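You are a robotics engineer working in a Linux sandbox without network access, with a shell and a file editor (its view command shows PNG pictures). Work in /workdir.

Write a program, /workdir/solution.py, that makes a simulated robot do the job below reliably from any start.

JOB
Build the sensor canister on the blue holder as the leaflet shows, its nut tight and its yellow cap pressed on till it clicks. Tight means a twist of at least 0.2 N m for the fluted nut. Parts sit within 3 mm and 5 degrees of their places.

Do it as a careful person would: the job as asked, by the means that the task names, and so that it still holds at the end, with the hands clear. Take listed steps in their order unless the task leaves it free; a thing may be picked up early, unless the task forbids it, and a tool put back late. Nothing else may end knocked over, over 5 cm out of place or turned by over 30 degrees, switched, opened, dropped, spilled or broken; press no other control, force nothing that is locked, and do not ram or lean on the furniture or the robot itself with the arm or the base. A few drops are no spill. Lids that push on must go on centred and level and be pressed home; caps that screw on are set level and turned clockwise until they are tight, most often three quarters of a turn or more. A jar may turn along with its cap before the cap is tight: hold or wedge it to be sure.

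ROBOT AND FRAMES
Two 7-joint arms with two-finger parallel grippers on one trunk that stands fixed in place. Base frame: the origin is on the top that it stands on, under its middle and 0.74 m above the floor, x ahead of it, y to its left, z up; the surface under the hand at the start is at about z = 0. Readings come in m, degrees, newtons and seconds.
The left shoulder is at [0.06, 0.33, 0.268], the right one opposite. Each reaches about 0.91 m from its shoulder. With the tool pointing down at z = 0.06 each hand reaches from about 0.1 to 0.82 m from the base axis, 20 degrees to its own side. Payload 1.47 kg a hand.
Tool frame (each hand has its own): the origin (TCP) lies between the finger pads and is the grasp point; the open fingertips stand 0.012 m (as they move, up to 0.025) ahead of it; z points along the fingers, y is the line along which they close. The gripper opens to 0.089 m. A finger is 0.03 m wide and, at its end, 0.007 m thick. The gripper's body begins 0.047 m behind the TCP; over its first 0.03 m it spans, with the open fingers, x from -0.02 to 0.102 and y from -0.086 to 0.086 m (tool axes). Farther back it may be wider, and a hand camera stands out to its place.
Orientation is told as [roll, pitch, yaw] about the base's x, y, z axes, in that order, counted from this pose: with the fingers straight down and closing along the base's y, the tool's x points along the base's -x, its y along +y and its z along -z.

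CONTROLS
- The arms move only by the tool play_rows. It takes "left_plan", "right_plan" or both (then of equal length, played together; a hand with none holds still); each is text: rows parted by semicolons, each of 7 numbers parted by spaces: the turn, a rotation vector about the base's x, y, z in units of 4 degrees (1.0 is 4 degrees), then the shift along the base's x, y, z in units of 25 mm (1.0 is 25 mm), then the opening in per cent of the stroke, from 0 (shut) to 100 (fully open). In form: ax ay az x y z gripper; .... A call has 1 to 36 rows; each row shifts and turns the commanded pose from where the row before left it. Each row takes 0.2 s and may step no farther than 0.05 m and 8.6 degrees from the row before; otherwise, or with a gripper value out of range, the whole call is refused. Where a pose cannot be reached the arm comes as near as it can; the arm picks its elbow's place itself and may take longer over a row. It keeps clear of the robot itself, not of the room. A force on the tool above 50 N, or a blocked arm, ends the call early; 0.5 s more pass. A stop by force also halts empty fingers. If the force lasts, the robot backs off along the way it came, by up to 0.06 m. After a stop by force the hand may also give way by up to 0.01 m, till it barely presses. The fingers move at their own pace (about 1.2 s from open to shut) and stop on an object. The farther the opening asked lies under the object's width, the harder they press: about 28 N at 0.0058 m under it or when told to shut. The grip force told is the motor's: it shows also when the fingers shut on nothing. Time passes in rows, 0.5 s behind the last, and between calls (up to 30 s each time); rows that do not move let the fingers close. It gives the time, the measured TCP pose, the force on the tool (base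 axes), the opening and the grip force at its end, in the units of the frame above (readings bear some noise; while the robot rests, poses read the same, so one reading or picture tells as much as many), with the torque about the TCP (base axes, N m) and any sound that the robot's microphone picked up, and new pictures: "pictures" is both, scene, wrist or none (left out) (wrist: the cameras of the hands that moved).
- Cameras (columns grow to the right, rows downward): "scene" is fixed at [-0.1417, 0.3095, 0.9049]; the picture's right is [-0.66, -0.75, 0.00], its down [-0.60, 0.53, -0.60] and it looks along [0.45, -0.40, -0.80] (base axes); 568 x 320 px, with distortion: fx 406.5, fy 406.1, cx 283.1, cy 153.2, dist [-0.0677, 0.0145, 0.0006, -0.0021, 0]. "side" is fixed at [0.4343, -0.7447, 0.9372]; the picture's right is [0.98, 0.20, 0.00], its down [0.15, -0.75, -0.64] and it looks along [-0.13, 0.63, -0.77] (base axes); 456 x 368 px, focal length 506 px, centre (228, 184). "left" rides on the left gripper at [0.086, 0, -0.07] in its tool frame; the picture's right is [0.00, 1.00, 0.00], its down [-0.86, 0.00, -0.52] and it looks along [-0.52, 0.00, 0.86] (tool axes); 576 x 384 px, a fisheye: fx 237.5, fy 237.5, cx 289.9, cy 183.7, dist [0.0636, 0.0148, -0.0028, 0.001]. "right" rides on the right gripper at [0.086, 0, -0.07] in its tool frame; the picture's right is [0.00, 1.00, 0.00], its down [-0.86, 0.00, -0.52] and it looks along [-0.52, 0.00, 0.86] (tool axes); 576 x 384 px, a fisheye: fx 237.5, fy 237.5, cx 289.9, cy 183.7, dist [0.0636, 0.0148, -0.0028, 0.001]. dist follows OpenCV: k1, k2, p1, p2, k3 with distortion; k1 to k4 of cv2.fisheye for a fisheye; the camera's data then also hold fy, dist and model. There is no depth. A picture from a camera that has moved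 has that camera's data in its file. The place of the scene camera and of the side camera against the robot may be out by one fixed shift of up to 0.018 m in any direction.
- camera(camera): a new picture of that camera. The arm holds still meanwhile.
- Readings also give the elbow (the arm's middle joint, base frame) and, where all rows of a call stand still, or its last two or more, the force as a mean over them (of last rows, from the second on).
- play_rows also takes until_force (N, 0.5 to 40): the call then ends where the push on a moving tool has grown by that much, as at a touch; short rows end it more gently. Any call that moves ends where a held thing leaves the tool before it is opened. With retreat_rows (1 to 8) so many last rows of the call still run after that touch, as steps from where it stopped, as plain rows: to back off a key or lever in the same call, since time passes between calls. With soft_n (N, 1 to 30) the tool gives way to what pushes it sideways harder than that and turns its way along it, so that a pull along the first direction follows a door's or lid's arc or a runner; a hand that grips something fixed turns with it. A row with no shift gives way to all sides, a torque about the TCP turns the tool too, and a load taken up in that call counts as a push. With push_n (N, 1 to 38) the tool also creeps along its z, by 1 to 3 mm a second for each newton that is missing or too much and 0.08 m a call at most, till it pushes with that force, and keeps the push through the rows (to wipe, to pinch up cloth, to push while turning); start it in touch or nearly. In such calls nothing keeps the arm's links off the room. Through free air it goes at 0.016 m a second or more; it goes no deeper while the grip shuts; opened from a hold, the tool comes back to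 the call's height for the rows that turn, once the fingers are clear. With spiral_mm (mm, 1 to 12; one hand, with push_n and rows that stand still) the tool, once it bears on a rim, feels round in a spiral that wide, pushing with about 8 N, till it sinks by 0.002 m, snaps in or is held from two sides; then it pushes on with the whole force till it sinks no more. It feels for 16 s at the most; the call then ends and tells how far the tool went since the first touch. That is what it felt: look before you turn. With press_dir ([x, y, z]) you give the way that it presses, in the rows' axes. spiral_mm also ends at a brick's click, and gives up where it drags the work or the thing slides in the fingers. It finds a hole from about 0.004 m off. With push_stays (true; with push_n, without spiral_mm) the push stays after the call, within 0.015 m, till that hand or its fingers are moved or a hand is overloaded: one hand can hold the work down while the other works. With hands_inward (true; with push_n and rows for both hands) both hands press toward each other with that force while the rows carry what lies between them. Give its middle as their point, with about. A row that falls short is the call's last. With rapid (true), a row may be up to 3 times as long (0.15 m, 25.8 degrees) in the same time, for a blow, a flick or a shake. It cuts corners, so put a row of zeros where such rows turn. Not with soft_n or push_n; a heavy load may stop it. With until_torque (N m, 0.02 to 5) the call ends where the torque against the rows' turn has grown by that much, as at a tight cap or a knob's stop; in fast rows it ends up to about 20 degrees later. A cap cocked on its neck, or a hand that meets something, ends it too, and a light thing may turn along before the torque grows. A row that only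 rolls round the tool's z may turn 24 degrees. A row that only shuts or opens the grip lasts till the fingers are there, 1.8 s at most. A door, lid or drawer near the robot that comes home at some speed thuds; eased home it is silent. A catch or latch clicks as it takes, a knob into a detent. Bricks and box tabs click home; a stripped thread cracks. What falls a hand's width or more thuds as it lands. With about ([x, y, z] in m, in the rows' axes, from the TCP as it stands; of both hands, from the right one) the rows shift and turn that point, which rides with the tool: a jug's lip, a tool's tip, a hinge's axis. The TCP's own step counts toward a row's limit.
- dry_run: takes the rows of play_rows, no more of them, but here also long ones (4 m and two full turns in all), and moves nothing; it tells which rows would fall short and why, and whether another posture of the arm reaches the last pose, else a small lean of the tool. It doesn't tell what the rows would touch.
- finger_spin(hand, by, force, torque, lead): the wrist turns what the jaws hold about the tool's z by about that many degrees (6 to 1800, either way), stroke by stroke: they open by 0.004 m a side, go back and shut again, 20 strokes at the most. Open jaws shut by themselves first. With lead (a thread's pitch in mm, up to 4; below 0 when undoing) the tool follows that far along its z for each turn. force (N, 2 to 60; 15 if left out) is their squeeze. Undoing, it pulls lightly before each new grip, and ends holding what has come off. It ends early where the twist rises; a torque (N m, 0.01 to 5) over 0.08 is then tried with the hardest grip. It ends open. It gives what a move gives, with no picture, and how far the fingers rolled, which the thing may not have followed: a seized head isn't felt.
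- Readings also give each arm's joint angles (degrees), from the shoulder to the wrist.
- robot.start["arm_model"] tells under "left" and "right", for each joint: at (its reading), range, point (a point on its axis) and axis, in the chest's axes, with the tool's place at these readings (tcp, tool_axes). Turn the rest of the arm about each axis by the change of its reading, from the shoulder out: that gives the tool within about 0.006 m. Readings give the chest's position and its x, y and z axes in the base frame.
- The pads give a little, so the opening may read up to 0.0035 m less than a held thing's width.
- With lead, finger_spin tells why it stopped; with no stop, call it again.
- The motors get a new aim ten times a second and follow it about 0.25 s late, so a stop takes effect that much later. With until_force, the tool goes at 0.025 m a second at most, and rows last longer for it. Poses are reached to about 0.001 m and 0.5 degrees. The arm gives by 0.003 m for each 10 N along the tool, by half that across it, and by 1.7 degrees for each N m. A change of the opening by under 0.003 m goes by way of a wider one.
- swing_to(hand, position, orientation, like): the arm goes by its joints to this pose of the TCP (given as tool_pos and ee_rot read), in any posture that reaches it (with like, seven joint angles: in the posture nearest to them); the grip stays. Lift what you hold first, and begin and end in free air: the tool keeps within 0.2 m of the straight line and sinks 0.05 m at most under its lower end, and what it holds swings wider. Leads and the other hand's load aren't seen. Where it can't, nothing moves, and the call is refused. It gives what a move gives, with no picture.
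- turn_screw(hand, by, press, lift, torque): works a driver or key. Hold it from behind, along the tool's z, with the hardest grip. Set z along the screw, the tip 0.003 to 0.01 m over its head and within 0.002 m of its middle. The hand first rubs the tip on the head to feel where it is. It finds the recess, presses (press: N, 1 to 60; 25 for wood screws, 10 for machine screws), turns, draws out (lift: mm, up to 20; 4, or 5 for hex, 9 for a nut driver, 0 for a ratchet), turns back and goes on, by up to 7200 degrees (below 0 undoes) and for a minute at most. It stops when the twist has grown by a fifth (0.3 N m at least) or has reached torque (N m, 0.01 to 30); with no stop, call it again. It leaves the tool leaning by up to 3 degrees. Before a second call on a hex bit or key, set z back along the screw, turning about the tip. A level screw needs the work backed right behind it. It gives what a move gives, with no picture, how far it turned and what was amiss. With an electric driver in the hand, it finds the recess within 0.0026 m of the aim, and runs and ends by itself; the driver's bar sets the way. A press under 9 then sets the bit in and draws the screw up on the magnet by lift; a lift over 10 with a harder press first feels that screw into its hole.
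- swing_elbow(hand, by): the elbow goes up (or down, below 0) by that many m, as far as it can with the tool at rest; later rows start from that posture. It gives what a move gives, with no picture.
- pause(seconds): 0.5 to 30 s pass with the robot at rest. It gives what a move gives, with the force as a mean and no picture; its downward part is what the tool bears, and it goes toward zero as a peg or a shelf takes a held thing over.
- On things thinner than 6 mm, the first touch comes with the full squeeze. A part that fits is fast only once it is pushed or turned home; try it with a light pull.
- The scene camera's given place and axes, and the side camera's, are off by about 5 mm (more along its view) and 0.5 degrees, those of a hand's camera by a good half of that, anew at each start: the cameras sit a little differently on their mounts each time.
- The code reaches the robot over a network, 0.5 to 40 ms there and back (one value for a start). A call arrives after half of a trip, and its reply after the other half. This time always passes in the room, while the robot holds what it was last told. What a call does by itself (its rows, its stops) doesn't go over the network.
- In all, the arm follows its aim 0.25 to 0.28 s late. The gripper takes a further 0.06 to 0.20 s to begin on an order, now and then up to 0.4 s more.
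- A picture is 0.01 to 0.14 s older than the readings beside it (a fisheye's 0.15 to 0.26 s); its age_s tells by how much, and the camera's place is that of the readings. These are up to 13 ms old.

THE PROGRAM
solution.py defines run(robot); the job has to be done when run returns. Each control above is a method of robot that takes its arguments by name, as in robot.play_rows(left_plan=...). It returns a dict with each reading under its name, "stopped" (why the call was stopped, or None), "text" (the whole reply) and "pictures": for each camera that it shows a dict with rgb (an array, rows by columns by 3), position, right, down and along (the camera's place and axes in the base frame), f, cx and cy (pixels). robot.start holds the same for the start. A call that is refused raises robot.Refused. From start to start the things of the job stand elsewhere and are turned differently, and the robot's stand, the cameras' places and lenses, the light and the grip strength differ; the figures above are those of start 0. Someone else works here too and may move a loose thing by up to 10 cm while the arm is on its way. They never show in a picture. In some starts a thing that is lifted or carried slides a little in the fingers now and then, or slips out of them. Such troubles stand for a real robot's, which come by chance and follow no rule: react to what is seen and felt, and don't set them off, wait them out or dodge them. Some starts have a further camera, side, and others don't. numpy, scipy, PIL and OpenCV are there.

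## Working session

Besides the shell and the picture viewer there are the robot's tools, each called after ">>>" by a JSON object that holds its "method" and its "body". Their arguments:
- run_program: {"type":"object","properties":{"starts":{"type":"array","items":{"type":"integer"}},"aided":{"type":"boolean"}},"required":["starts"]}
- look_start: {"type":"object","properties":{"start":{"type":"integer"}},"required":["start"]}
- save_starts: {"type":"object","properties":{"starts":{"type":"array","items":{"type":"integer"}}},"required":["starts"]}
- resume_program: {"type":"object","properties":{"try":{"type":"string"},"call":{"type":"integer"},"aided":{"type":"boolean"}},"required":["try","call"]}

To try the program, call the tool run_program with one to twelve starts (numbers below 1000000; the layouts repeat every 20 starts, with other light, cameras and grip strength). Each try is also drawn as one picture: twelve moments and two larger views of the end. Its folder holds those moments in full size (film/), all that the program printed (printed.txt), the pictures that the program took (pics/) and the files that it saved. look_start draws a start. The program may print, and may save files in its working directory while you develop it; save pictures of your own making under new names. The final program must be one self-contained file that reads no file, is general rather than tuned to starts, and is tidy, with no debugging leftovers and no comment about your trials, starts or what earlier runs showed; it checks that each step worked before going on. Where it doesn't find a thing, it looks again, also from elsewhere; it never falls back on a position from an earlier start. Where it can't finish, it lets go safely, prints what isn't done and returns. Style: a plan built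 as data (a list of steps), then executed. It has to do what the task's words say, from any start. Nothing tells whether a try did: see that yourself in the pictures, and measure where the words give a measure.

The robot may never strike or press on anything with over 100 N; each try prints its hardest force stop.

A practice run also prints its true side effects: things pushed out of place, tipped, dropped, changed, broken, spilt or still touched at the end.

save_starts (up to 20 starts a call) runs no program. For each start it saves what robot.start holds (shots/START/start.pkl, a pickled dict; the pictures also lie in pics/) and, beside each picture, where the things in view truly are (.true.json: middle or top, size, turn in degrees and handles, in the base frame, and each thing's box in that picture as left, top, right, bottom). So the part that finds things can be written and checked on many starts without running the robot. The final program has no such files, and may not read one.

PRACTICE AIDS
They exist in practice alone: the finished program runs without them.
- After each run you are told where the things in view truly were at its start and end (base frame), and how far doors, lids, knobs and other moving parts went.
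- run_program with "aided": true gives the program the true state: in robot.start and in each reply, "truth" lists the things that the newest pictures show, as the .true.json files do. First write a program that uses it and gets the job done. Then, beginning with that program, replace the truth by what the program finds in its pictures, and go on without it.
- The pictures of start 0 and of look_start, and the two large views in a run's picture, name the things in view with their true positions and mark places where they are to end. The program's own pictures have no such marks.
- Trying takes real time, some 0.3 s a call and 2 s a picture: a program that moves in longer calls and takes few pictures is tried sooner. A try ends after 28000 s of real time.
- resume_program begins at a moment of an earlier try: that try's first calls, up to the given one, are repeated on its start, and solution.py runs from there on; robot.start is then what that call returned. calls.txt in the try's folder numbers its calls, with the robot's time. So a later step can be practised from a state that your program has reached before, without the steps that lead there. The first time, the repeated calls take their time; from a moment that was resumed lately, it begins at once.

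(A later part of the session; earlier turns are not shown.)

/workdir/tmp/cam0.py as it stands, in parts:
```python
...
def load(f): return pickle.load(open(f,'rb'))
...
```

```bash
cd /workdir; cat tmp/cam0.py tmp/ba.py tmp/mont.py tmp/crop.py; cat solution.py | tail -80
```

```text
import numpy as np, cv2, pickle, json
from scipy.spatial.transform import Rotation as Rot
R0=np.diag([-1.,1,-1])
def rpy2R(r): return Rot.from_euler('xyz',r,degrees=True).as_matrix()@R0
def camR(p): return Rot.from_matrix(np.array([p['right'],p['down'],p['along']]).T).as_matrix()
def proj(p,X,R=None,c=None):
    R=camR(p) if R is None else R; c=p['position'] if c is None else c
    Y=(np.asarray(X)-c)@R; r=np.hypot(Y[...,0],Y[...,1])+1e-12; t=np.arctan2(r,Y[...,2]); k=p['dist']; t2=t*t
    td=t*(1+t2*(k[0]+t2*(k[1]+t2*(k[2]+t2*k[3]))))
    return np.stack([p['cx']+p['f']*td*Y[...,0]/r,p['cy']+p['fy']*td*Y[...,1]/r],-1)
def rect(p,o,u,v,us,vs,res=0.00025,grid=0.01,gain=1,R=None,c=None):
    a=np.arange(us[0],us[1],res); b=np.arange(vs[0],vs[1],res)
    X=np.array(o)+a[None,:,None]*np.array(u)+b[:,None,None]*np.array(v)
    m=proj(p,X,R,c).astype(np.float32)
    im=cv2.remap(p['rgb'],m[...,0],m[...,1],cv2.INTER_CUBIC)
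    if gain!=1: im=(255*(im/255.)**(1/gain)).astype(np.uint8)
    if grid:
        ov=im.copy()
        for g in np.arange(np.ceil(us[0]/grid),us[1]/grid):
            x=int(round((g*grid-us[0])/res)); cv2.line(ov,(x,0),(x,9999),(255,0,0) if g==0 else (0,255,255)); cv2.putText(im,'%d'%round(g*grid*1000),(x+1,10),0,0.35,(255,255,0))
        for g in np.arange(np.ceil(vs[0]/grid),vs[1]/grid):
            y=int(round((g*grid-vs[0])/res)); cv2.line(ov,(0,y),(9999,y),(255,0,0) if g==0 else (0,255,255)); cv2.putText(im,'%d'%round(g*grid*1000),(1,y-1),0,0.35,(255,255,0))
        im=cv2.addWeighted(im,0.75,ov,0.25,0)
    return im
def load(f): return pickle.load(open(f,'rb'))
def save(ims,cols=None,f='/workdir/tmp/v.png'):
    ims=list(ims); cols=cols or len(ims)
    H=max(i.shape[0] for i in ims); W=max(i.shape[1] for i in ims)
    ims=[cv2.copyMakeBorder(np.ascontiguousarray(i),0,H-i.shape[0],0,W-i.shape[1],0) for i in ims]
    while len(ims)%cols: ims.append(ims[0]*0)
    cv2.imwrite(f,np.vstack([np.hstack(ims[i:i+cols]) for i in range(0,len(ims),cols)])[...,::-1])
_a=np.radians(31.2)
MR=np.array([[0,1,0],[-np.cos(_a),0,-np.sin(_a)],[-np.sin(_a),0,np.cos(_a)]]).T
def cal(p,l,hand,x):
    x=np.array(x); T=rpy2R(l[hand+'_ee_rot']); R=T@MR; c=np.array(l[hand+'_tool_pos'])+T@[0.086,0,-0.07]
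    q=dict(p); R2=R@Rot.from_rotvec(x[3:6]*np.pi/180).as_matrix()
    q['position']=c+R@x[:3]/1000; q['right'],q['down'],q['along']=R2.T
    return q
X4={'left':[3.01,-2.16,1.22,-0.39,0.24,0.06],'right':[-2.38,-1.38,5.94,0.17,0.21,0.07]}
from cam0 import *
from scipy.optimize import least_squares
from scipy.ndimage import map_coordinates, gaussian_filter
import sys
np.set_printoptions(precision=2,suppress=True,linewidth=200)
def outline(L,W):
    # straight parts; x half W, y half L
    P=[];N=[]
    for s in (1,-1):
        for t in np.linspace(-0.034,0.034,24): P.append([s*W,t]);N.append([s,0])
        for t in np.r_[np.linspace(-0.030,-0.016,8),np.linspace(0.016,0.030,8)]: P.append([t,s*L]);N.append([0,s])
    return np.array(P),np.array(N,float)
def search(img,uv,n,rng):
    t=np.arange(-rng-1,rng+1.01,0.25)
    xy=uv[:,None]+t[None,:,None]*n[:,None]
    v=np.stack([map_coordinates(img[...,c],[xy[...,1],xy[...,0]],order=3,prefilter=False) for c in range(3)],-1)
    g=(v[:,4:]-v[:,:-4]); g=np.maximum(g[...,0]*0.6+g[...,1]*0.4,0); t=t[2:-2]
    i=np.clip(g.argmax(1),1,len(t)-2); r=np.arange(len(i))
    a,b,c=g[r,i-1],g[r,i],g[r,i+1]
    d=t[i]+0.25*np.clip(0.5*(a-c)/(a-2*b+c-1e-9),-1,1)
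    return d,b
def run(d,hand,mode,intr,names=None):
    V=[load(f'{d}/{hand[0]}{i}.pkl') for i in range(12)]
    def pose(p,l,x):
        if mode=='cam': R=camR(p); c=p['position']
        else:
            T=rpy2R(l[hand+'_ee_rot']); a=np.radians(31.2)
            R=T@np.array([[0,1,0],[-np.cos(a),0,-np.sin(a)],[-np.sin(a),0,np.cos(a)]]).T; c=np.array(l[hand+'_tool_pos'])+T@[0.086,0,-0.07]
        return R@Rot.from_rotvec(x[3:6]*np.pi/180).as_matrix(), c+R@x[:3]/1000
    def model(p,l,x):
        R,c=pose(p,l,x)
        q=dict(p); 
        if intr: q['f']=q['fy']=p['f']*(1+x[13]/100); q['cx']=p['cx']+x[14]; q['cy']=p['cy']+x[15]; q['dist']=p['dist']+np.array([x[16]/100,0,0,0])
        P,N=outline(x[10]/1000,x[11]/1000); a=np.radians(x[8]); M=np.array([[np.cos(a),-np.sin(a)],[np.sin(a),np.cos(a)]])
        P=P@M.T+x[6:8]/1000; N=N@M.T
        face=((p['position'][:2]-P)*N).sum(1)>0
        X=np.c_[P,np.where(face,0,x[9]/1000)]
        uv=proj(q,X,R,c); T=proj(q,X+1e-4*np.c_[-N[:,1],N[:,0],0*N[:,0]],R,c)-uv
        n=np.c_[T[:,1],-T[:,0]]; n/=np.linalg.norm(n,axis=1)[:,None]
        n*=np.sign(((proj(q,X+1e-4*np.c_[N,0*N[:,0]],R,c)-uv)*n).sum(1))[:,None]
        return uv+n*x[12],n,face
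    x=np.array([0,0,0,0,0,0,357,-52,0,14,45,40,0,0,0,0,0.])
    for rng in (10,5,3,2):
        obs=[]
        for p,l in V:
            uv,n,face=model(p,l,x); dd,s=search(p['rgb'].astype(float),uv,n,rng); obs.append((uv+n*dd[:,None],n,(s>4)*np.where(face,0.3,1)))
        def res(x): return np.concatenate([((model(p,l,x)[0]-o[0])*o[1]).sum(1)*o[2] for (p,l),o in zip(V,obs)]+[x[13:]*0.01])
        s=least_squares(res,x,loss='soft_l1',f_scale=0.3); x=s.x
    r=s.fun[:-4].reshape(12,-1)
    print(hand,mode,intr,'cam',x[:6],'holder',x[6:13],'intr',x[13:],'\n   med',np.median(np.abs(r)).round(3),np.median(np.abs(r),1))
if __name__=='__main__':
  for hand in ('left','right'):
    for mode in ('cam','tool'):
        for intr in (0,1): run('runs/005_start4',hand,mode,intr)
import pickle, numpy as np, cv2, sys
d=sys.argv[1]; cols=int(sys.argv[2]); names=sys.argv[3:]
ims=[]
for n in names:
    im=pickle.load(open(f'{d}/{n}.pkl','rb'))[0]['rgb'].copy(); cv2.putText(im,n,(5,15),0,0.5,(255,255,0),1); ims.append(im)
while len(ims)%cols: ims.append(ims[0]*0)
M=np.vstack([np.hstack(ims[i:i+cols]) for i in range(0,len(ims),cols)])
cv2.imwrite('tmp/v.png',M[...,::-1])
import pickle, numpy as np, cv2, sys
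# usage: dir cols scale w h name:x:y ...
d=sys.argv[1]; cols=int(sys.argv[2]); sc=float(sys.argv[3]); w=int(sys.argv[4]); h=int(sys.argv[5])
ims=[]
for a in sys.argv[6:]:
    n,x,y=a.split(':'); x=int(x); y=int(y)
    im=pickle.load(open(f'{d}/{n}.pkl','rb'))[0]['rgb'] if not n.endswith('png') else cv2.imread(f'{d}/{n}')[...,::-1]
    im=cv2.copyMakeBorder(np.ascontiguousarray(im),h,h,w,w,0)
    im=cv2.resize(im[y+h-h//2:y+2*h-h//2,x+w-w//2:x+2*w-w//2],None,fx=sc,fy=sc,interpolation=cv2.INTER_CUBIC); cv2.putText(im,n,(5,15),0,0.5,(255,255,0),1); ims.append(im)
while len(ims)%cols: ims.append(ims[0]*0)
M=np.vstack([np.hstack(ims[i:i+cols]) for i in range(0,len(ims),cols)])
cv2.imwrite('tmp/v.png',M[...,::-1])
            Ri=cv2.Rodrigues(s.ax[i]*(q[i]-s.at[i]))[0]
            t=t+R@(s.pt[i]-Ri@s.pt[i]); R=R@Ri
        return R@s.tcp+t,R@s.R,np.array(P),np.array(A)
    def ik(s,p,R,q0,free=(0,1,3,4,5,6)):
        q=np.array(q0,float); free=list(free)
        for _ in range(100):
            t,Rr,P,A=s.fk(q)
            e=np.r_[p-t,0.3*cv2.Rodrigues(R@Rr.T)[0].ravel()]
            if np.linalg.norm(e)<1e-5: break
            J=np.vstack([np.cross(A,t-P).T,0.3*A.T])[:,free]
            d=J.T@np.linalg.solve(J@J.T+1e-4*np.eye(6),e)
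            q[free]+=d*min(1,0.4/np.abs(d).max())
        q[6]=(q[6]+np.pi)%(2*np.pi)-np.pi
        return q,np.linalg.norm(e)
    def natural(s,p,R):
        d=p-s.pt[0]; az=np.arctan2(d[1],d[0])*s.ax[0][2]
        return s.ik(p,R,[az,0,0,1.9,0,1.2,0])
CAM=np.array([0.086,0,-0.07])
def Rz(a): return Rot.from_euler('z',a,degrees=True).as_matrix()
def ori(yaw,tilt=0): return Rz(yaw)@rpy2R([0,tilt,0])
class Bot2(Bot):
    def __init__(s,robot):
        super().__init__(robot)
        s.K={h:Kin(robot.start['arm_model'][h],np.array([0,0,0.268])) for h in ('left','right')}
    def swing(s,h,p,R):
        q,e=s.K[h].natural(np.array(p),R)
        try:
            r=s.upd(s.r.swing_to(hand=h,position=[float(v) for v in p],orientation=[float(v) for v in R2rpy(R)],like=[float(v) for v in np.degrees(q)]))
        except s.r.Refused as ex:
            print('refused',ex); return False
        s.cmd[h]=(np.array(p),R); return True
    def view(s,h,name,tgt,yaw,tilt,dist,ang,side=0):
        R=ori(yaw,tilt)
        a=np.radians(31.2+ang)
        d=R@np.array([-np.sin(a),np.tan(np.radians(side)),np.cos(a)]); d/=np.linalg.norm(d)
        p=np.array(tgt)-d*dist-R@CAM
        if s.swing(h,p,R):
            s.move(h,hold=1); s.pic(h,name)
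    def err(s,h,tag=''):
        p,R=s.pose(h); l=s.last
        print(tag,'t',l['t'],'err',((p-s.cmd[h][0])*1000).round(1),Rot.from_matrix(R@s.cmd[h][1].T).as_rotvec(degrees=True).round(1),'p',l[h+'_tool_pos'],'F',l.get(h+'_mean force'),l[h+'_force'],'T',l[h+'_torque'],'gap',l[h+'_finger_gap'],l[h+'_finger_force'],l['stopped'],[x for x in l['text'].split('\n') if not x.startswith(('left_','right_','chest','t:','left joints','right joints'))])
def tipz(gap): return 0.025-(0.059-np.sqrt(0.059**2-((gap-0.015)/2)**2))
class Bot3(Bot2):
    def find(s,name,h=None):
        return [t for t in s.T if t['name']==name]
    def down(s,h,z,force=5,step=0.001,tag='down',**kw):
        p=s.cmd[h][0].copy(); p[2]=z
        p0,R=s.cmd[h]; d=p-p0; n=max(1,int(np.ceil(np.linalg.norm(d)/step)))
        row=' '.join('%.5f'%v for v in [0,0,0,*(d/n/0.025),s.g[h]])
        for i in range(0,n,36):
            r=s.upd(s.r.play_rows(**{h+'_plan':';'.join([row]*min(36,n-i))},until_force=force,**kw))
            if r['stopped']: break
        s.cmd[h]=(p,R); s.err(h,tag)
        if r['stopped']: s.cmd[h]=s.pose(h)
        return r['stopped']
    def pick(s,h,xy,yaw,width,ztip=0.002):
        s.swing(h,[*xy,0.2],ori(yaw)); s.move(h,g=(width+0.014)/0.089*100,hold=4)
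        s.move(h,[*xy,0.05],step=0.02)
        s.down(h,ztip+tipz(width),tag='pick')
        s.move(h,g=0); s.err(h,'grip')
        s.move(h,[*xy,0.1],step=0.02,hold=3); s.err(h,'lift')
        s.move(h,[*xy,0.22],step=0.02)
def run(robot):
    b=Bot3(robot); h='right'; b.g[h]=45
    H=np.array([0.357,-0.05,0])
    def tr(n): print([(t['centre'],t['yaw'],t['foot_top_z']) for t in b.last['truth'] if n in t['name']])
    b.swing(h,H+[0,0,0.23],ori(150)); b.move(h,H+[0,0,0.162],step=0.005); b.move(h,g=0,hold=2); b.err(h,'grip')
    for i in range(1,16):
        b.move(h,R=ori(150-2*i),hold=3); b.err(h,'turn%d'%(2*i))
        if abs(b.last[h+'_torque'][2])>0.42: break
    b.pic(h); tr('nut'); tr('foot')
    b.move(h,g=45,hold=2); b.move(h,H+[0,0,0.23],step=0.01); b.pic(h); tr('nut'); tr('foot')
    b.swing(h,[0.324,-0.342,0.25],ori(180-10)); b.move(h,g=36,hold=3); b.swing(h,[0.324,-0.342,0.25],ori(-10))
    b.pick(h,[0.324,-0.342],-8,0.018,0.004); b.pic(h,'capA')
    b.swing(h,H+[0,0,0.22],ori(90)); b.move(h,H+[0,0,0.196],step=0.005,hold=1); b.err(h,'over')
    b.down(h,0.15,3,0.0005); b.pic(h,'capB'); tr('cap')
    for i in range(16):
        b.move(h,b.cmd[h][0]-[0,0,0.001],hold=3); b.err(h,'press')
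        if b.last[h+'_mean force'][2]>30: break
    b.pic(h); tr('cap'); print(b.last['text'][-200:])
```

View /workdir/tmp/all_left_0.png

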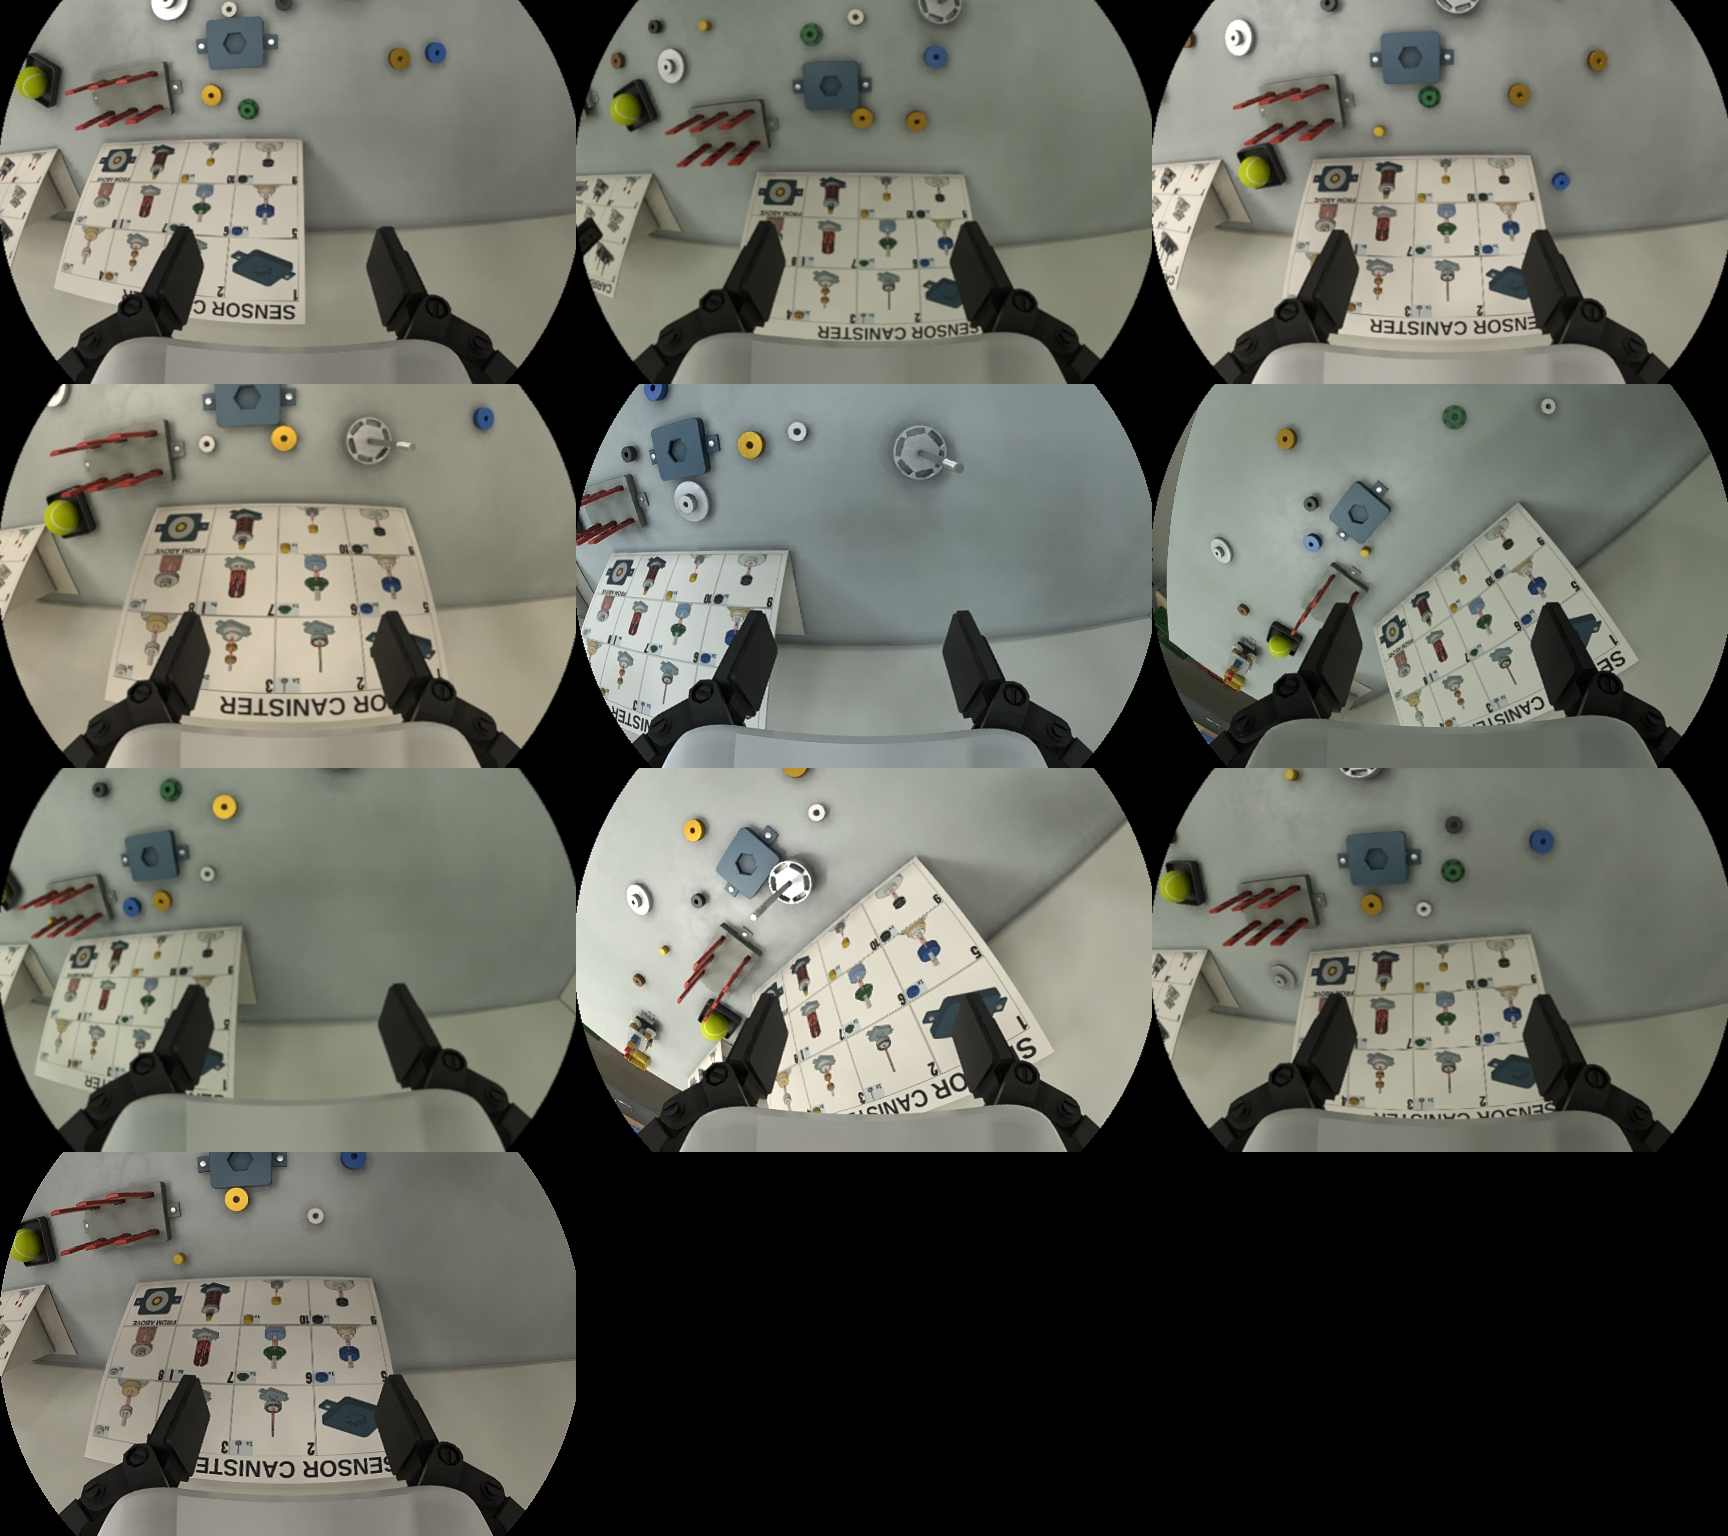

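View /workdir/start0/pics/000_side.png

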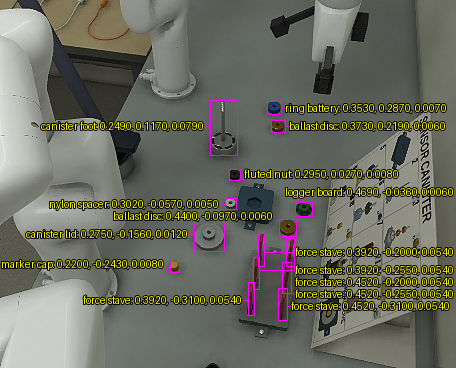

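```bash
cd /workdir; ls shots/0 shots/0/pics runs/011_start4 runs/004_start2; python -c "
import json
d=json.load(open('shots/0/pics/'+[f for f in __import__('os').listdir('shots/0/pics') if 'scene' in f and 'true' in f][0]))
print(json.dumps(d)[:5000])
"
```

```text
runs/004_start2:
bat0.pkl
board0.pkl
calls.txt
cap0.pkl
disc0.pkl
film
film.png
foot0.pkl
foot1.pkl
foot2.pkl
foot3.pkl
hold0.pkl
hold1.pkl
lid0.pkl
nut0.pkl
pics
printed.txt
rack0.pkl
rack1.pkl
rack2.pkl
rack3.pkl
solution.py
spacer0.pkl

runs/011_start4:
calls.txt
capA.pkl
capB.pkl
film
film.png
pics
printed.txt
solution.py

shots/0:
pics
start.pkl

shots/0/pics:
000_left.json
000_left.png
000_left.true.json
000_right.json
000_right.png
000_right.true.json
000_scene.json
000_scene.png
000_scene.true.json
000_side.json
000_side.png
000_side.true.json
{"time_s": 0.0, "things": [{"name": "canister foot", "centre": [0.249, 0.117, 0.079], "size": [0.066, 0.066, 0.157], "yaw": -76.0, "tilt": 0, "foot_top_z": [0.0, 0.157], "box": [223, 207, 252, 252]}, {"name": "ballast disc", "centre": [0.44, -0.097, 0.006], "size": [0.036, 0.036, 0.012], "yaw": -13.0, "tilt": 0, "foot_top_z": [0.0, 0.012], "box": [251, 139, 265, 151]}, {"name": "ballast disc", "centre": [0.373, 0.219, 0.006], "size": [0.036, 0.036, 0.012], "yaw": 161.0, "tilt": 0, "foot_top_z": [0.0, 0.012]}, {"name": "nylon spacer", "centre": [0.302, -0.057, 0.005], "size": [0.024, 0.024, 0.01], "yaw": 74.0, "tilt": 0, "foot_top_z": [0.0, 0.01], "box": [274, 180, 284, 189]}, {"name": "ring battery", "centre": [0.353, 0.287, 0.007], "size": [0.036, 0.036, 0.014], "yaw": 125.0, "tilt": 0, "foot_top_z": [0.0, 0.014]}, {"name": "logger board", "centre": [0.469, -0.036, 0.006], "size": [0.038, 0.038, 0.012], "yaw": 18.0, "tilt": 0, "foot_top_z": [0.0, 0.012], "box":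 [228, 146, 241, 158]}, {"name": "force stave", "centre": [0.392, -0.2, 0.054], "size": [0.021, 0.007, 0.1], "yaw": -90.0, "tilt": 0, "foot_top_z": [0.004, 0.104], "box": [293, 111, 301, 136]}, {"name": "force stave", "centre": [0.392, -0.255, 0.054], "size": [0.021, 0.007, 0.1], "yaw": -90.0, "tilt": 0, "foot_top_z": [0.004, 0.104], "box": [308, 100, 316, 127]}, {"name": "force stave", "centre": [0.392, -0.31, 0.054], "size": [0.021, 0.007, 0.1], "yaw": -90.0, "tilt": 0, "foot_top_z": [0.004, 0.104], "box": [321, 92, 330, 117]}, {"name": "force stave", "centre": [0.452, -0.2, 0.054], "size": [0.021, 0.007, 0.1], "yaw": -90.0, "tilt": 0, "foot_top_z": [0.004, 0.104], "box": [279, 99, 286, 124]}, {"name": "force stave", "centre": [0.452, -0.255, 0.054], "size": [0.021, 0.007, 0.1], "yaw": -90.0, "tilt": 0, "foot_top_z": [0.004, 0.104], "box": [294, 89, 301, 114]}, {"name": "force stave", "centre": [0.452, -0.31, 0.054], "size": [0.021, 0.007, 0.1], "yaw": -90.0, "tilt": 0, "foot_top_z": [0.004, 0.104], "box": [307, 80, 315, 107]}, {"name": "canister lid", "centre": [0.275, -0.156, 0.012], "size": [0.066, 0.066, 0.023], "yaw": 41.0, "tilt": 0, "foot_top_z": [0.0, 0.023], "box": [302, 159, 326, 182]}, {"name": "fluted nut", "centre": [0.295, 0.027, 0.008], "size": [0.026, 0.026, 0.016], "yaw": 121.0, "tilt": 0, "foot_top_z": [0.0, 0.016], "box": [250, 198, 261, 210]}, {"name": "marker cap", "centre": [0.22, -0.243, 0.008], "size": [0.018, 0.018, 0.016], "yaw": -171.0, "tilt": 0, "foot_top_z": [0.0, 0.016], "box": [347, 160, 355, 169]}, {"name": "thread cap", "centre": [0.307, -0.703, 0.112], "size": [0.016, 0.016, 0.016], "yaw": -90.0, "tilt": 0, "foot_top_z": [0.104, 0.12], "box": [433, 44, 440, 51]}]}
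```

```bash
cd /workdir; cat > tmp/lay.py <<'E'
import json,glob,pickle,numpy as np
for n in range(20):
    s=pickle.load(open(f'shots/{n}/start.pkl','rb'))
    T={}
    for f in glob.glob(f'shots/{n}/pics/*.true.json'):
        for t in json.load(open(f))['things']:
            T[(t['name'],tuple(t['centre']))]=t
    st=[k[1] for k in T if 'stave' in k[0]]
    print(n,'L',np.round(s['left_tool_pos'],2),s['left_ee_rot'],'R',np.round(s['right_tool_pos'],2),'rack',np.mean(st,0).round(3)[:2],'scene',np.round(s['pictures']['scene']['position'],2),'side' in s['pictures'])
    print('    ',' '.join('%s(%d,%d)'%(k[0].split()[-1],k[1][0]*1000,k[1][1]*1000) for k in sorted(T) if 'stave' not in k[0]))
print(s.keys()); print(s['text']); print(json.dumps(s['arm_model'])[:2500])
E
python tmp/lay.py; head -20 runs/008_start4/calls.txt | cut -c1-200; ls -la --time-style=full-iso runs/007_start4 | head -20
```

```text
0 L [0.46 0.03 0.34] [0.0, 0.0, 0.0] R [ 0.27 -0.67  0.25] rack [ 0.422 -0.255] scene [-0.14  0.31  0.9 ] True
     disc(373,219) disc(440,-97) foot(249,117) lid(275,-156) nut(295,27) board(469,-36) cap(220,-243) spacer(302,-57) battery(353,287) cap(307,-703)
1 L [0.39 0.06 0.34] [-0.1, -0.1, -0.1] R [ 0.45 -0.33  0.28] rack [ 0.422 -0.205] scene [0.18 0.58 0.69] True
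     disc(414,51) disc(418,145) foot(223,166) lid(288,-308) nut(208,-330) board(273,-30) cap(232,-217) spacer(249,41) battery(307,169) ball(350,-439)
2 L [ 0.39 -0.05  0.33] [0.0, 0.0, 0.0] R [ 0.36 -0.53  0.34] rack [ 0.372 -0.305] scene [-0.02 -0.76  0.83] True
     disc(291,215) disc(364,76) foot(209,-30) lid(229,-415) nut(209,-225) leaflet(574,-95) board(372,-73) cap(427,-161) spacer(183,127) battery(532,192)
3 L [0.5  0.01 0.3 ] [0.0, 0.0, 0.0] R [ 0.44 -0.46  0.26] rack [ 0.422 -0.255] scene [0.4  0.57 0.78] True
     disc(279,150) disc(417,0) foot(415,118) lid(272,-394) nut(85,-220) board(181,33) cap(192,-207) spacer(419,-114) battery(349,324) ball(503,-421)
4 L [0.45 0.22 0.25] [0.0, 0.0, 0.0] R [ 0.42 -0.2   0.3 ] rack [ 0.422 -0.255] scene [-0.08 -0.37  0.8 ] True
     disc(94,117) disc(367,68) foot(384,285) lid(436,-50) nut(342,-158) leaflet(619,-111) board(220,21) cap(324,-342) spacer(357,134) battery(260,-77)
5 L [ 0.39 -0.06  0.33] [0.0, 0.0, 0.0] R [ 0.45 -0.48  0.32] rack [ 0.62  -0.306] scene [ 0.37 -1.35  0.87] True
     disc(192,-15) disc(285,-325) foot(110,-201) lid(493,-585) nut(405,-297) leaflet(626,-10) board(275,-42) cap(506,-206) spacer(247,104) battery(484,-315)
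6 L [0.4  0.23 0.31] [0.0, 0.0, -0.1] R [ 0.43 -0.16  0.3 ] rack [ 0.422 -0.205] scene [ 0.33 -0.68  0.7 ] True
     disc(292,135) disc(437,3) foot(206,297) lid(147,1) nut(229,-82) leaflet(599,-57) board(254,47) cap(461,-317) spacer(395,97) battery(445,-67)
7 L [ 0.46 -0.02  0.29] [0.0, 0.0, 0.0] R [ 0.41 -0.48  0.34] rack [ 0.62  -0.306] scene [ 0.72 -1.14  0.77] True
     disc(292,-118) disc(364,-296) foot(460,-134) lid(468,-479) nut(483,-319) leaflet(636,-45) board(118,-16) cap(586,-458) spacer(362,-90) battery(228,-53)
8 L [0.39 0.05 0.3 ] [0.0, 0.0, 0.0] R [ 0.38 -0.39  0.29] rack [ 0.422 -0.255] scene [-0.13  0.25  0.83] True
     disc(177,161) disc(432,-67) foot(205,-61) lid(592,-306) nut(309,66) board(380,66) cap(213,-178) spacer(441,20) battery(325,201) ball(351,-496)
9 L [ 0.46 -0.03  0.31] [0.0, 0.0, 0.0] R [ 0.47 -0.46  0.29] rack [ 0.372 -0.305] scene [-0.2   0.27  0.75] True
     disc(120,-96) disc(365,-108) foot(162,47) lid(228,-260) nut(195,-152) leaflet(586,-100) board(223,-85) cap(452,-213) spacer(392,10) battery(301,62)
10 L [0.45 0.12 0.26] [0.0, 0.0, 0.0] R [ 0.37 -0.27  0.3 ] rack [ 0.372 -0.255] scene [ 0.38 -0.71  0.58] True
     disc(201,26) disc(313,231) foot(318,115) lid(152,118) nut(407,-48) leaflet(578,-60) board(267,299) cap(248,-302) spacer(150,-165) battery(401,273)
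11 L [ 0.46 -0.03  0.3 ] [0.0, 0.0, 0.0] R [ 0.4  -0.5   0.32] rack [ 0.62  -0.306] scene [ 0.68 -0.75  0.74] True
     disc(97,-169) disc(209,-119) foot(328,-197) lid(452,-462) nut(487,-566) leaflet(546,30) board(413,-91) cap(457,-351) spacer(425,-309) battery(349,-117)
12 L [ 0.46 -0.01  0.31] [0.0, 0.0, 0.0] R [ 0.46 -0.44  0.33] rack [ 0.62  -0.306] scene [ 0.68 -0.82  0.66] True
     disc(207,-89) disc(439,-337) foot(363,-120) lid(536,-487) nut(521,-354) leaflet(596,5) board(302,-265) cap(409,-397) spacer(271,46) battery(518,-136)
13 L [ 0.46 -0.    0.32] [0.0, 0.0, 0.0] R [ 0.32 -0.49  0.26] rack [ 0.322 -0.305] scene [-0.05  0.29  0.86] True
     disc(207,231) disc(409,162) foot(253,77) lid(152,-149) nut(217,-322) board(388,-126) cap(195,-388) spacer(407,-268) battery(176,-55) ball(287,-557)
14 L [0.51 0.09 0.28] [0.0, 0.0, 0.0] R [ 0.42 -0.36  0.3 ] rack [ 0.372 -0.305] scene [ 0.2  -0.71  0.72] True
     disc(316,144) disc(423,-125) foot(221,202) lid(223,-128) nut(223,-391) leaflet(586,-100) board(137,10) cap(145,-248) spacer(375,-55) battery(412,20)
15 L [0.46 0.03 0.34] [0.0, -0.1, 0.0] R [ 0.45 -0.45  0.28] rack [ 0.422 -0.305] scene [-0.07  0.3   0.87] True
     disc(183,192) disc(420,5) foot(167,-62) lid(183,-183) nut(260,-314) board(327,-200) cap(518,-394) spacer(286,50) battery(442,-104) ball(342,-563)
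16 L [ 0.46 -0.03  0.29] [0.0, 0.0, 0.0] R [ 0.4  -0.5   0.26] rack [ 0.62  -0.306] scene [-0.14  0.04  0.68] True
     disc(307,-1) disc(379,43) foot(509,-176) lid(253,-130) nut(295,-435) leaflet(626,-10) board(428,-110) cap(468,-378) spacer(301,-72) battery(312,-283)
17 L [0.38 0.08 0.34] [0.0, 0.0, 0.0] R [ 0.42 -0.27  0.31] rack [ 0.422 -0.255] scene [0.04 0.68 0.66] True
     disc(266,209) disc(275,-11) foot(174,247) lid(242,-228) nut(209,-55) board(406,100) cap(533,-381) spacer(419,21) battery(435,-106) ball(307,-410)
18 L [ 0.46 -0.    0.32] [0.0, 0.0, 0.0] R [ 0.4  -0.4   0.31] rack [ 0.549 -0.235] scene [-0.2   0.34  1.15] True
     disc(70,-215) disc(303,3) foot(149,114) lid(375,-464) nut(318,-238) leaflet(560,-2) board(191,-99) cap(276,-153) spacer(279,76) battery(241,-204)
19 L [ 0.39 -0.05  0.31] [0.0, 0.0, 0.0] R [ 0.39 -0.46  0.34] rack [ 0.372 -0.255] scene [ 0.3  -1.11  0.83] True
     disc(252,175) disc(409,142) foot(223,57) lid(467,-385) nut(184,-242) leaflet(573,-39) board(409,-39) cap(210,-71) spacer(252,-142) battery(326,39)
dict_keys(['stopped', 'text', 't', 'left_tool_pos', 'left_ee_rot', 'left_force', 'left_torque', 'left_finger_gap', 'left_finger_force', 'left_joint angles', 'left_elbow', 'right_tool_pos', 'right_ee_rot', 'right_force', 'right_torque', 'right_finger_gap', 'right_finger_force', 'right_joint angles', 'right_elbow', 'chest position', 'chest axes', 'pictures', 'arm_model'])
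t: 0.0
left_tool_pos: [0.3883, -0.0507, 0.3125]
left_ee_rot: [0.0, 0.0, 0.0]
left_force: [0.0, 0.1, -0.3]
left_torque: [0.0, -0.03, 0.03]
left_finger_gap: 0.0886
left_finger_force: 0.1
left_joint angles: [38.5, 4.6, 11.2, 97.6, -0.9, 77.8, -130.1]
left_elbow: [0.1116, 0.2745, 0.5577]
right_tool_pos: [0.3907, -0.459, 0.3375]
right_ee_rot: [0.0, 0.0, 0.0]
right_force: [0.2, -0.6, 0.4]
right_torque: [-0.03, 0.06, 0.0]
right_finger_gap: 0.0886
right_finger_force: 0.1
right_joint angles: [-60.7, -28.8, 30.1, 121.8, 14.0, 83.8, 144.7]
right_elbow: [0.0332, -0.2315, 0.5442]
chest position: [-0.0001, -0.0, 0.268]
chest axes: [[1.0, 0.0, 0.0], [0.0, 1.0, 0.0], [0.0, 0.0, 1.0]]
{"left": {"at": [38.52, 4.63, 11.24, 97.64, -0.92, 77.82, -130.09], "range": [[-175.0, 175.0], [-116.0, 118.0], [-175.0, 175.0], [-3.0, 181.0], [-175.0, 175.0], [-95.0, 178.0], [-175.0, 175.0]], "point": [[0.06, 0.33, 0.0], [0.06, 0.33, 0.0], [0.0785, 0.3153, 0.2921], [0.1123, 0.2753, 0.2879], [0.3393, 0.0075, 0.2914], [0.3393, 0.0075, 0.2914], [0.3883, -0.0507, 0.1944]], "axis": [[0.0, 0.0, -1.0], [0.6228, 0.7824, 0.0], [-0.0631, 0.0502, -0.9967], [0.7628, 0.6464, -0.0157], [-0.6294, 0.7479, 0.2109], [0.7651, 0.6439, 0.0], [-0.0001, 0.0, 1.0]], "slides": [false, false, false, false, false, false, false], "tcp": [0.3883, -0.0507, 0.0446], "tool_axes": [[-1.0, 0.0, -0.0001], [0.0, 1.0, 0.0], [0.0001, 0.0, -1.0]]}, "right": {"at": [-60.69, -28.77, 30.08, 121.81, 14.04, 83.8, 144.68], "range": [[-175.0, 175.0], [-116.0, 118.0], [-175.0, 175.0], [-3.0, 181.0], [-175.0, 175.0], [-95.0, 178.0], [-175.0, 175.0]], "point": [[0.06, -0.33, 0.0], [0.06, -0.33, 0.0], [-0.009, -0.207, 0.2569], [0.0334, -0.2289, 0.2787], [0.3287, -0.4151, 0.3164], [0.3287, -0.4151, 0.3164], [0.3907, -0.459, 0.2194]], "axis": [[0.0, 0.0,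 1.0], [0.872, 0.4896, 0.0], [-0.2356, 0.4197, 0.8765], [0.5395, 0.8067, -0.2412], [0.8111, -0.5748, -0.1082], [0.5782, 0.8159, 0.0], [-0.0001, 0.0001, -1.0]], "slides": [false, false, false, false, false, false, false], "tcp": [0.3907, -0.459, 0.0696], "tool_axes": [[-1.0, 0.0, 0.0001], [0.0, 1.0, 0.0001], [-0.0001, 0.0001, -1.0]]}}
1 6.5 s swing_to
2 13.0 s swing_to
3 14.9 s play_rows
4 16.5 s play_rows
5 20.4 s play_rows
6 21.9 s play_rows
7 22.9 s play_rows
8 23.7 s swing_to
9 26.0 s play_rows
10 27.3 s play_rows
11 31.3 s play_rows
12 32.8 s play_rows
13 33.8 s play_rows
14 34.5 s swing_to
15 36.9 s play_rows
16 38.2 s play_rows
17 41.9 s play_rows
18 43.5 s play_rows
19 44.2 s play_rows
20 45.0 s swing_to
total 5864
drwxr-xr-x  4 agent agent    4096 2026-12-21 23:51:31.557040187 +0000 .
drwxr-xr-x 12 agent agent    4096 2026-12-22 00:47:05.245155081 +0000 ..
-rw-r--r--  1 agent agent  670476 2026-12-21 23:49:09.186989296 +0000 battery0.pkl
-rw-r--r--  1 agent agent  670473 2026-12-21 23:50:18.640256696 +0000 board0.pkl
-rw-r--r--  1 agent agent    2366 1970-01-01 00:00:00.000000000 +0000 calls.txt
-rw-r--r--  1 agent agent  670476 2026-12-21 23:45:42.446296005 +0000 disc0.pkl
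-rw-r--r--  1 agent agent  670474 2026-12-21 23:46:54.149340132 +0000 disc1.pkl
drwxr-xr-x  2 agent agent    4096 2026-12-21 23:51:31.505040186 +0000 film
-rw-r--r--  1 agent agent 1258923 1970-01-01 00:00:00.000000000 +0000 film.png
-rw-r--r--  1 agent agent  670544 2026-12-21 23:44:48.376034275 +0000 footin.pkl
-rw-r--r--  1 agent agent  670372 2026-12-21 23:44:18.371035952 +0000 footover.pkl
drwxr-xr-x  2 agent agent    4096 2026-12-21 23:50:58.961230078 +0000 pics
-rw-r--r--  1 agent agent   10274 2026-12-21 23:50:58.981039065 +0000 printed.txt
-rw-r--r--  1 agent agent    6983 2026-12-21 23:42:01.875259350 +0000 solution.py
-rw-r--r--  1 agent agent  670472 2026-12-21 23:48:00.837032925 +0000 spacer0.pkl
```

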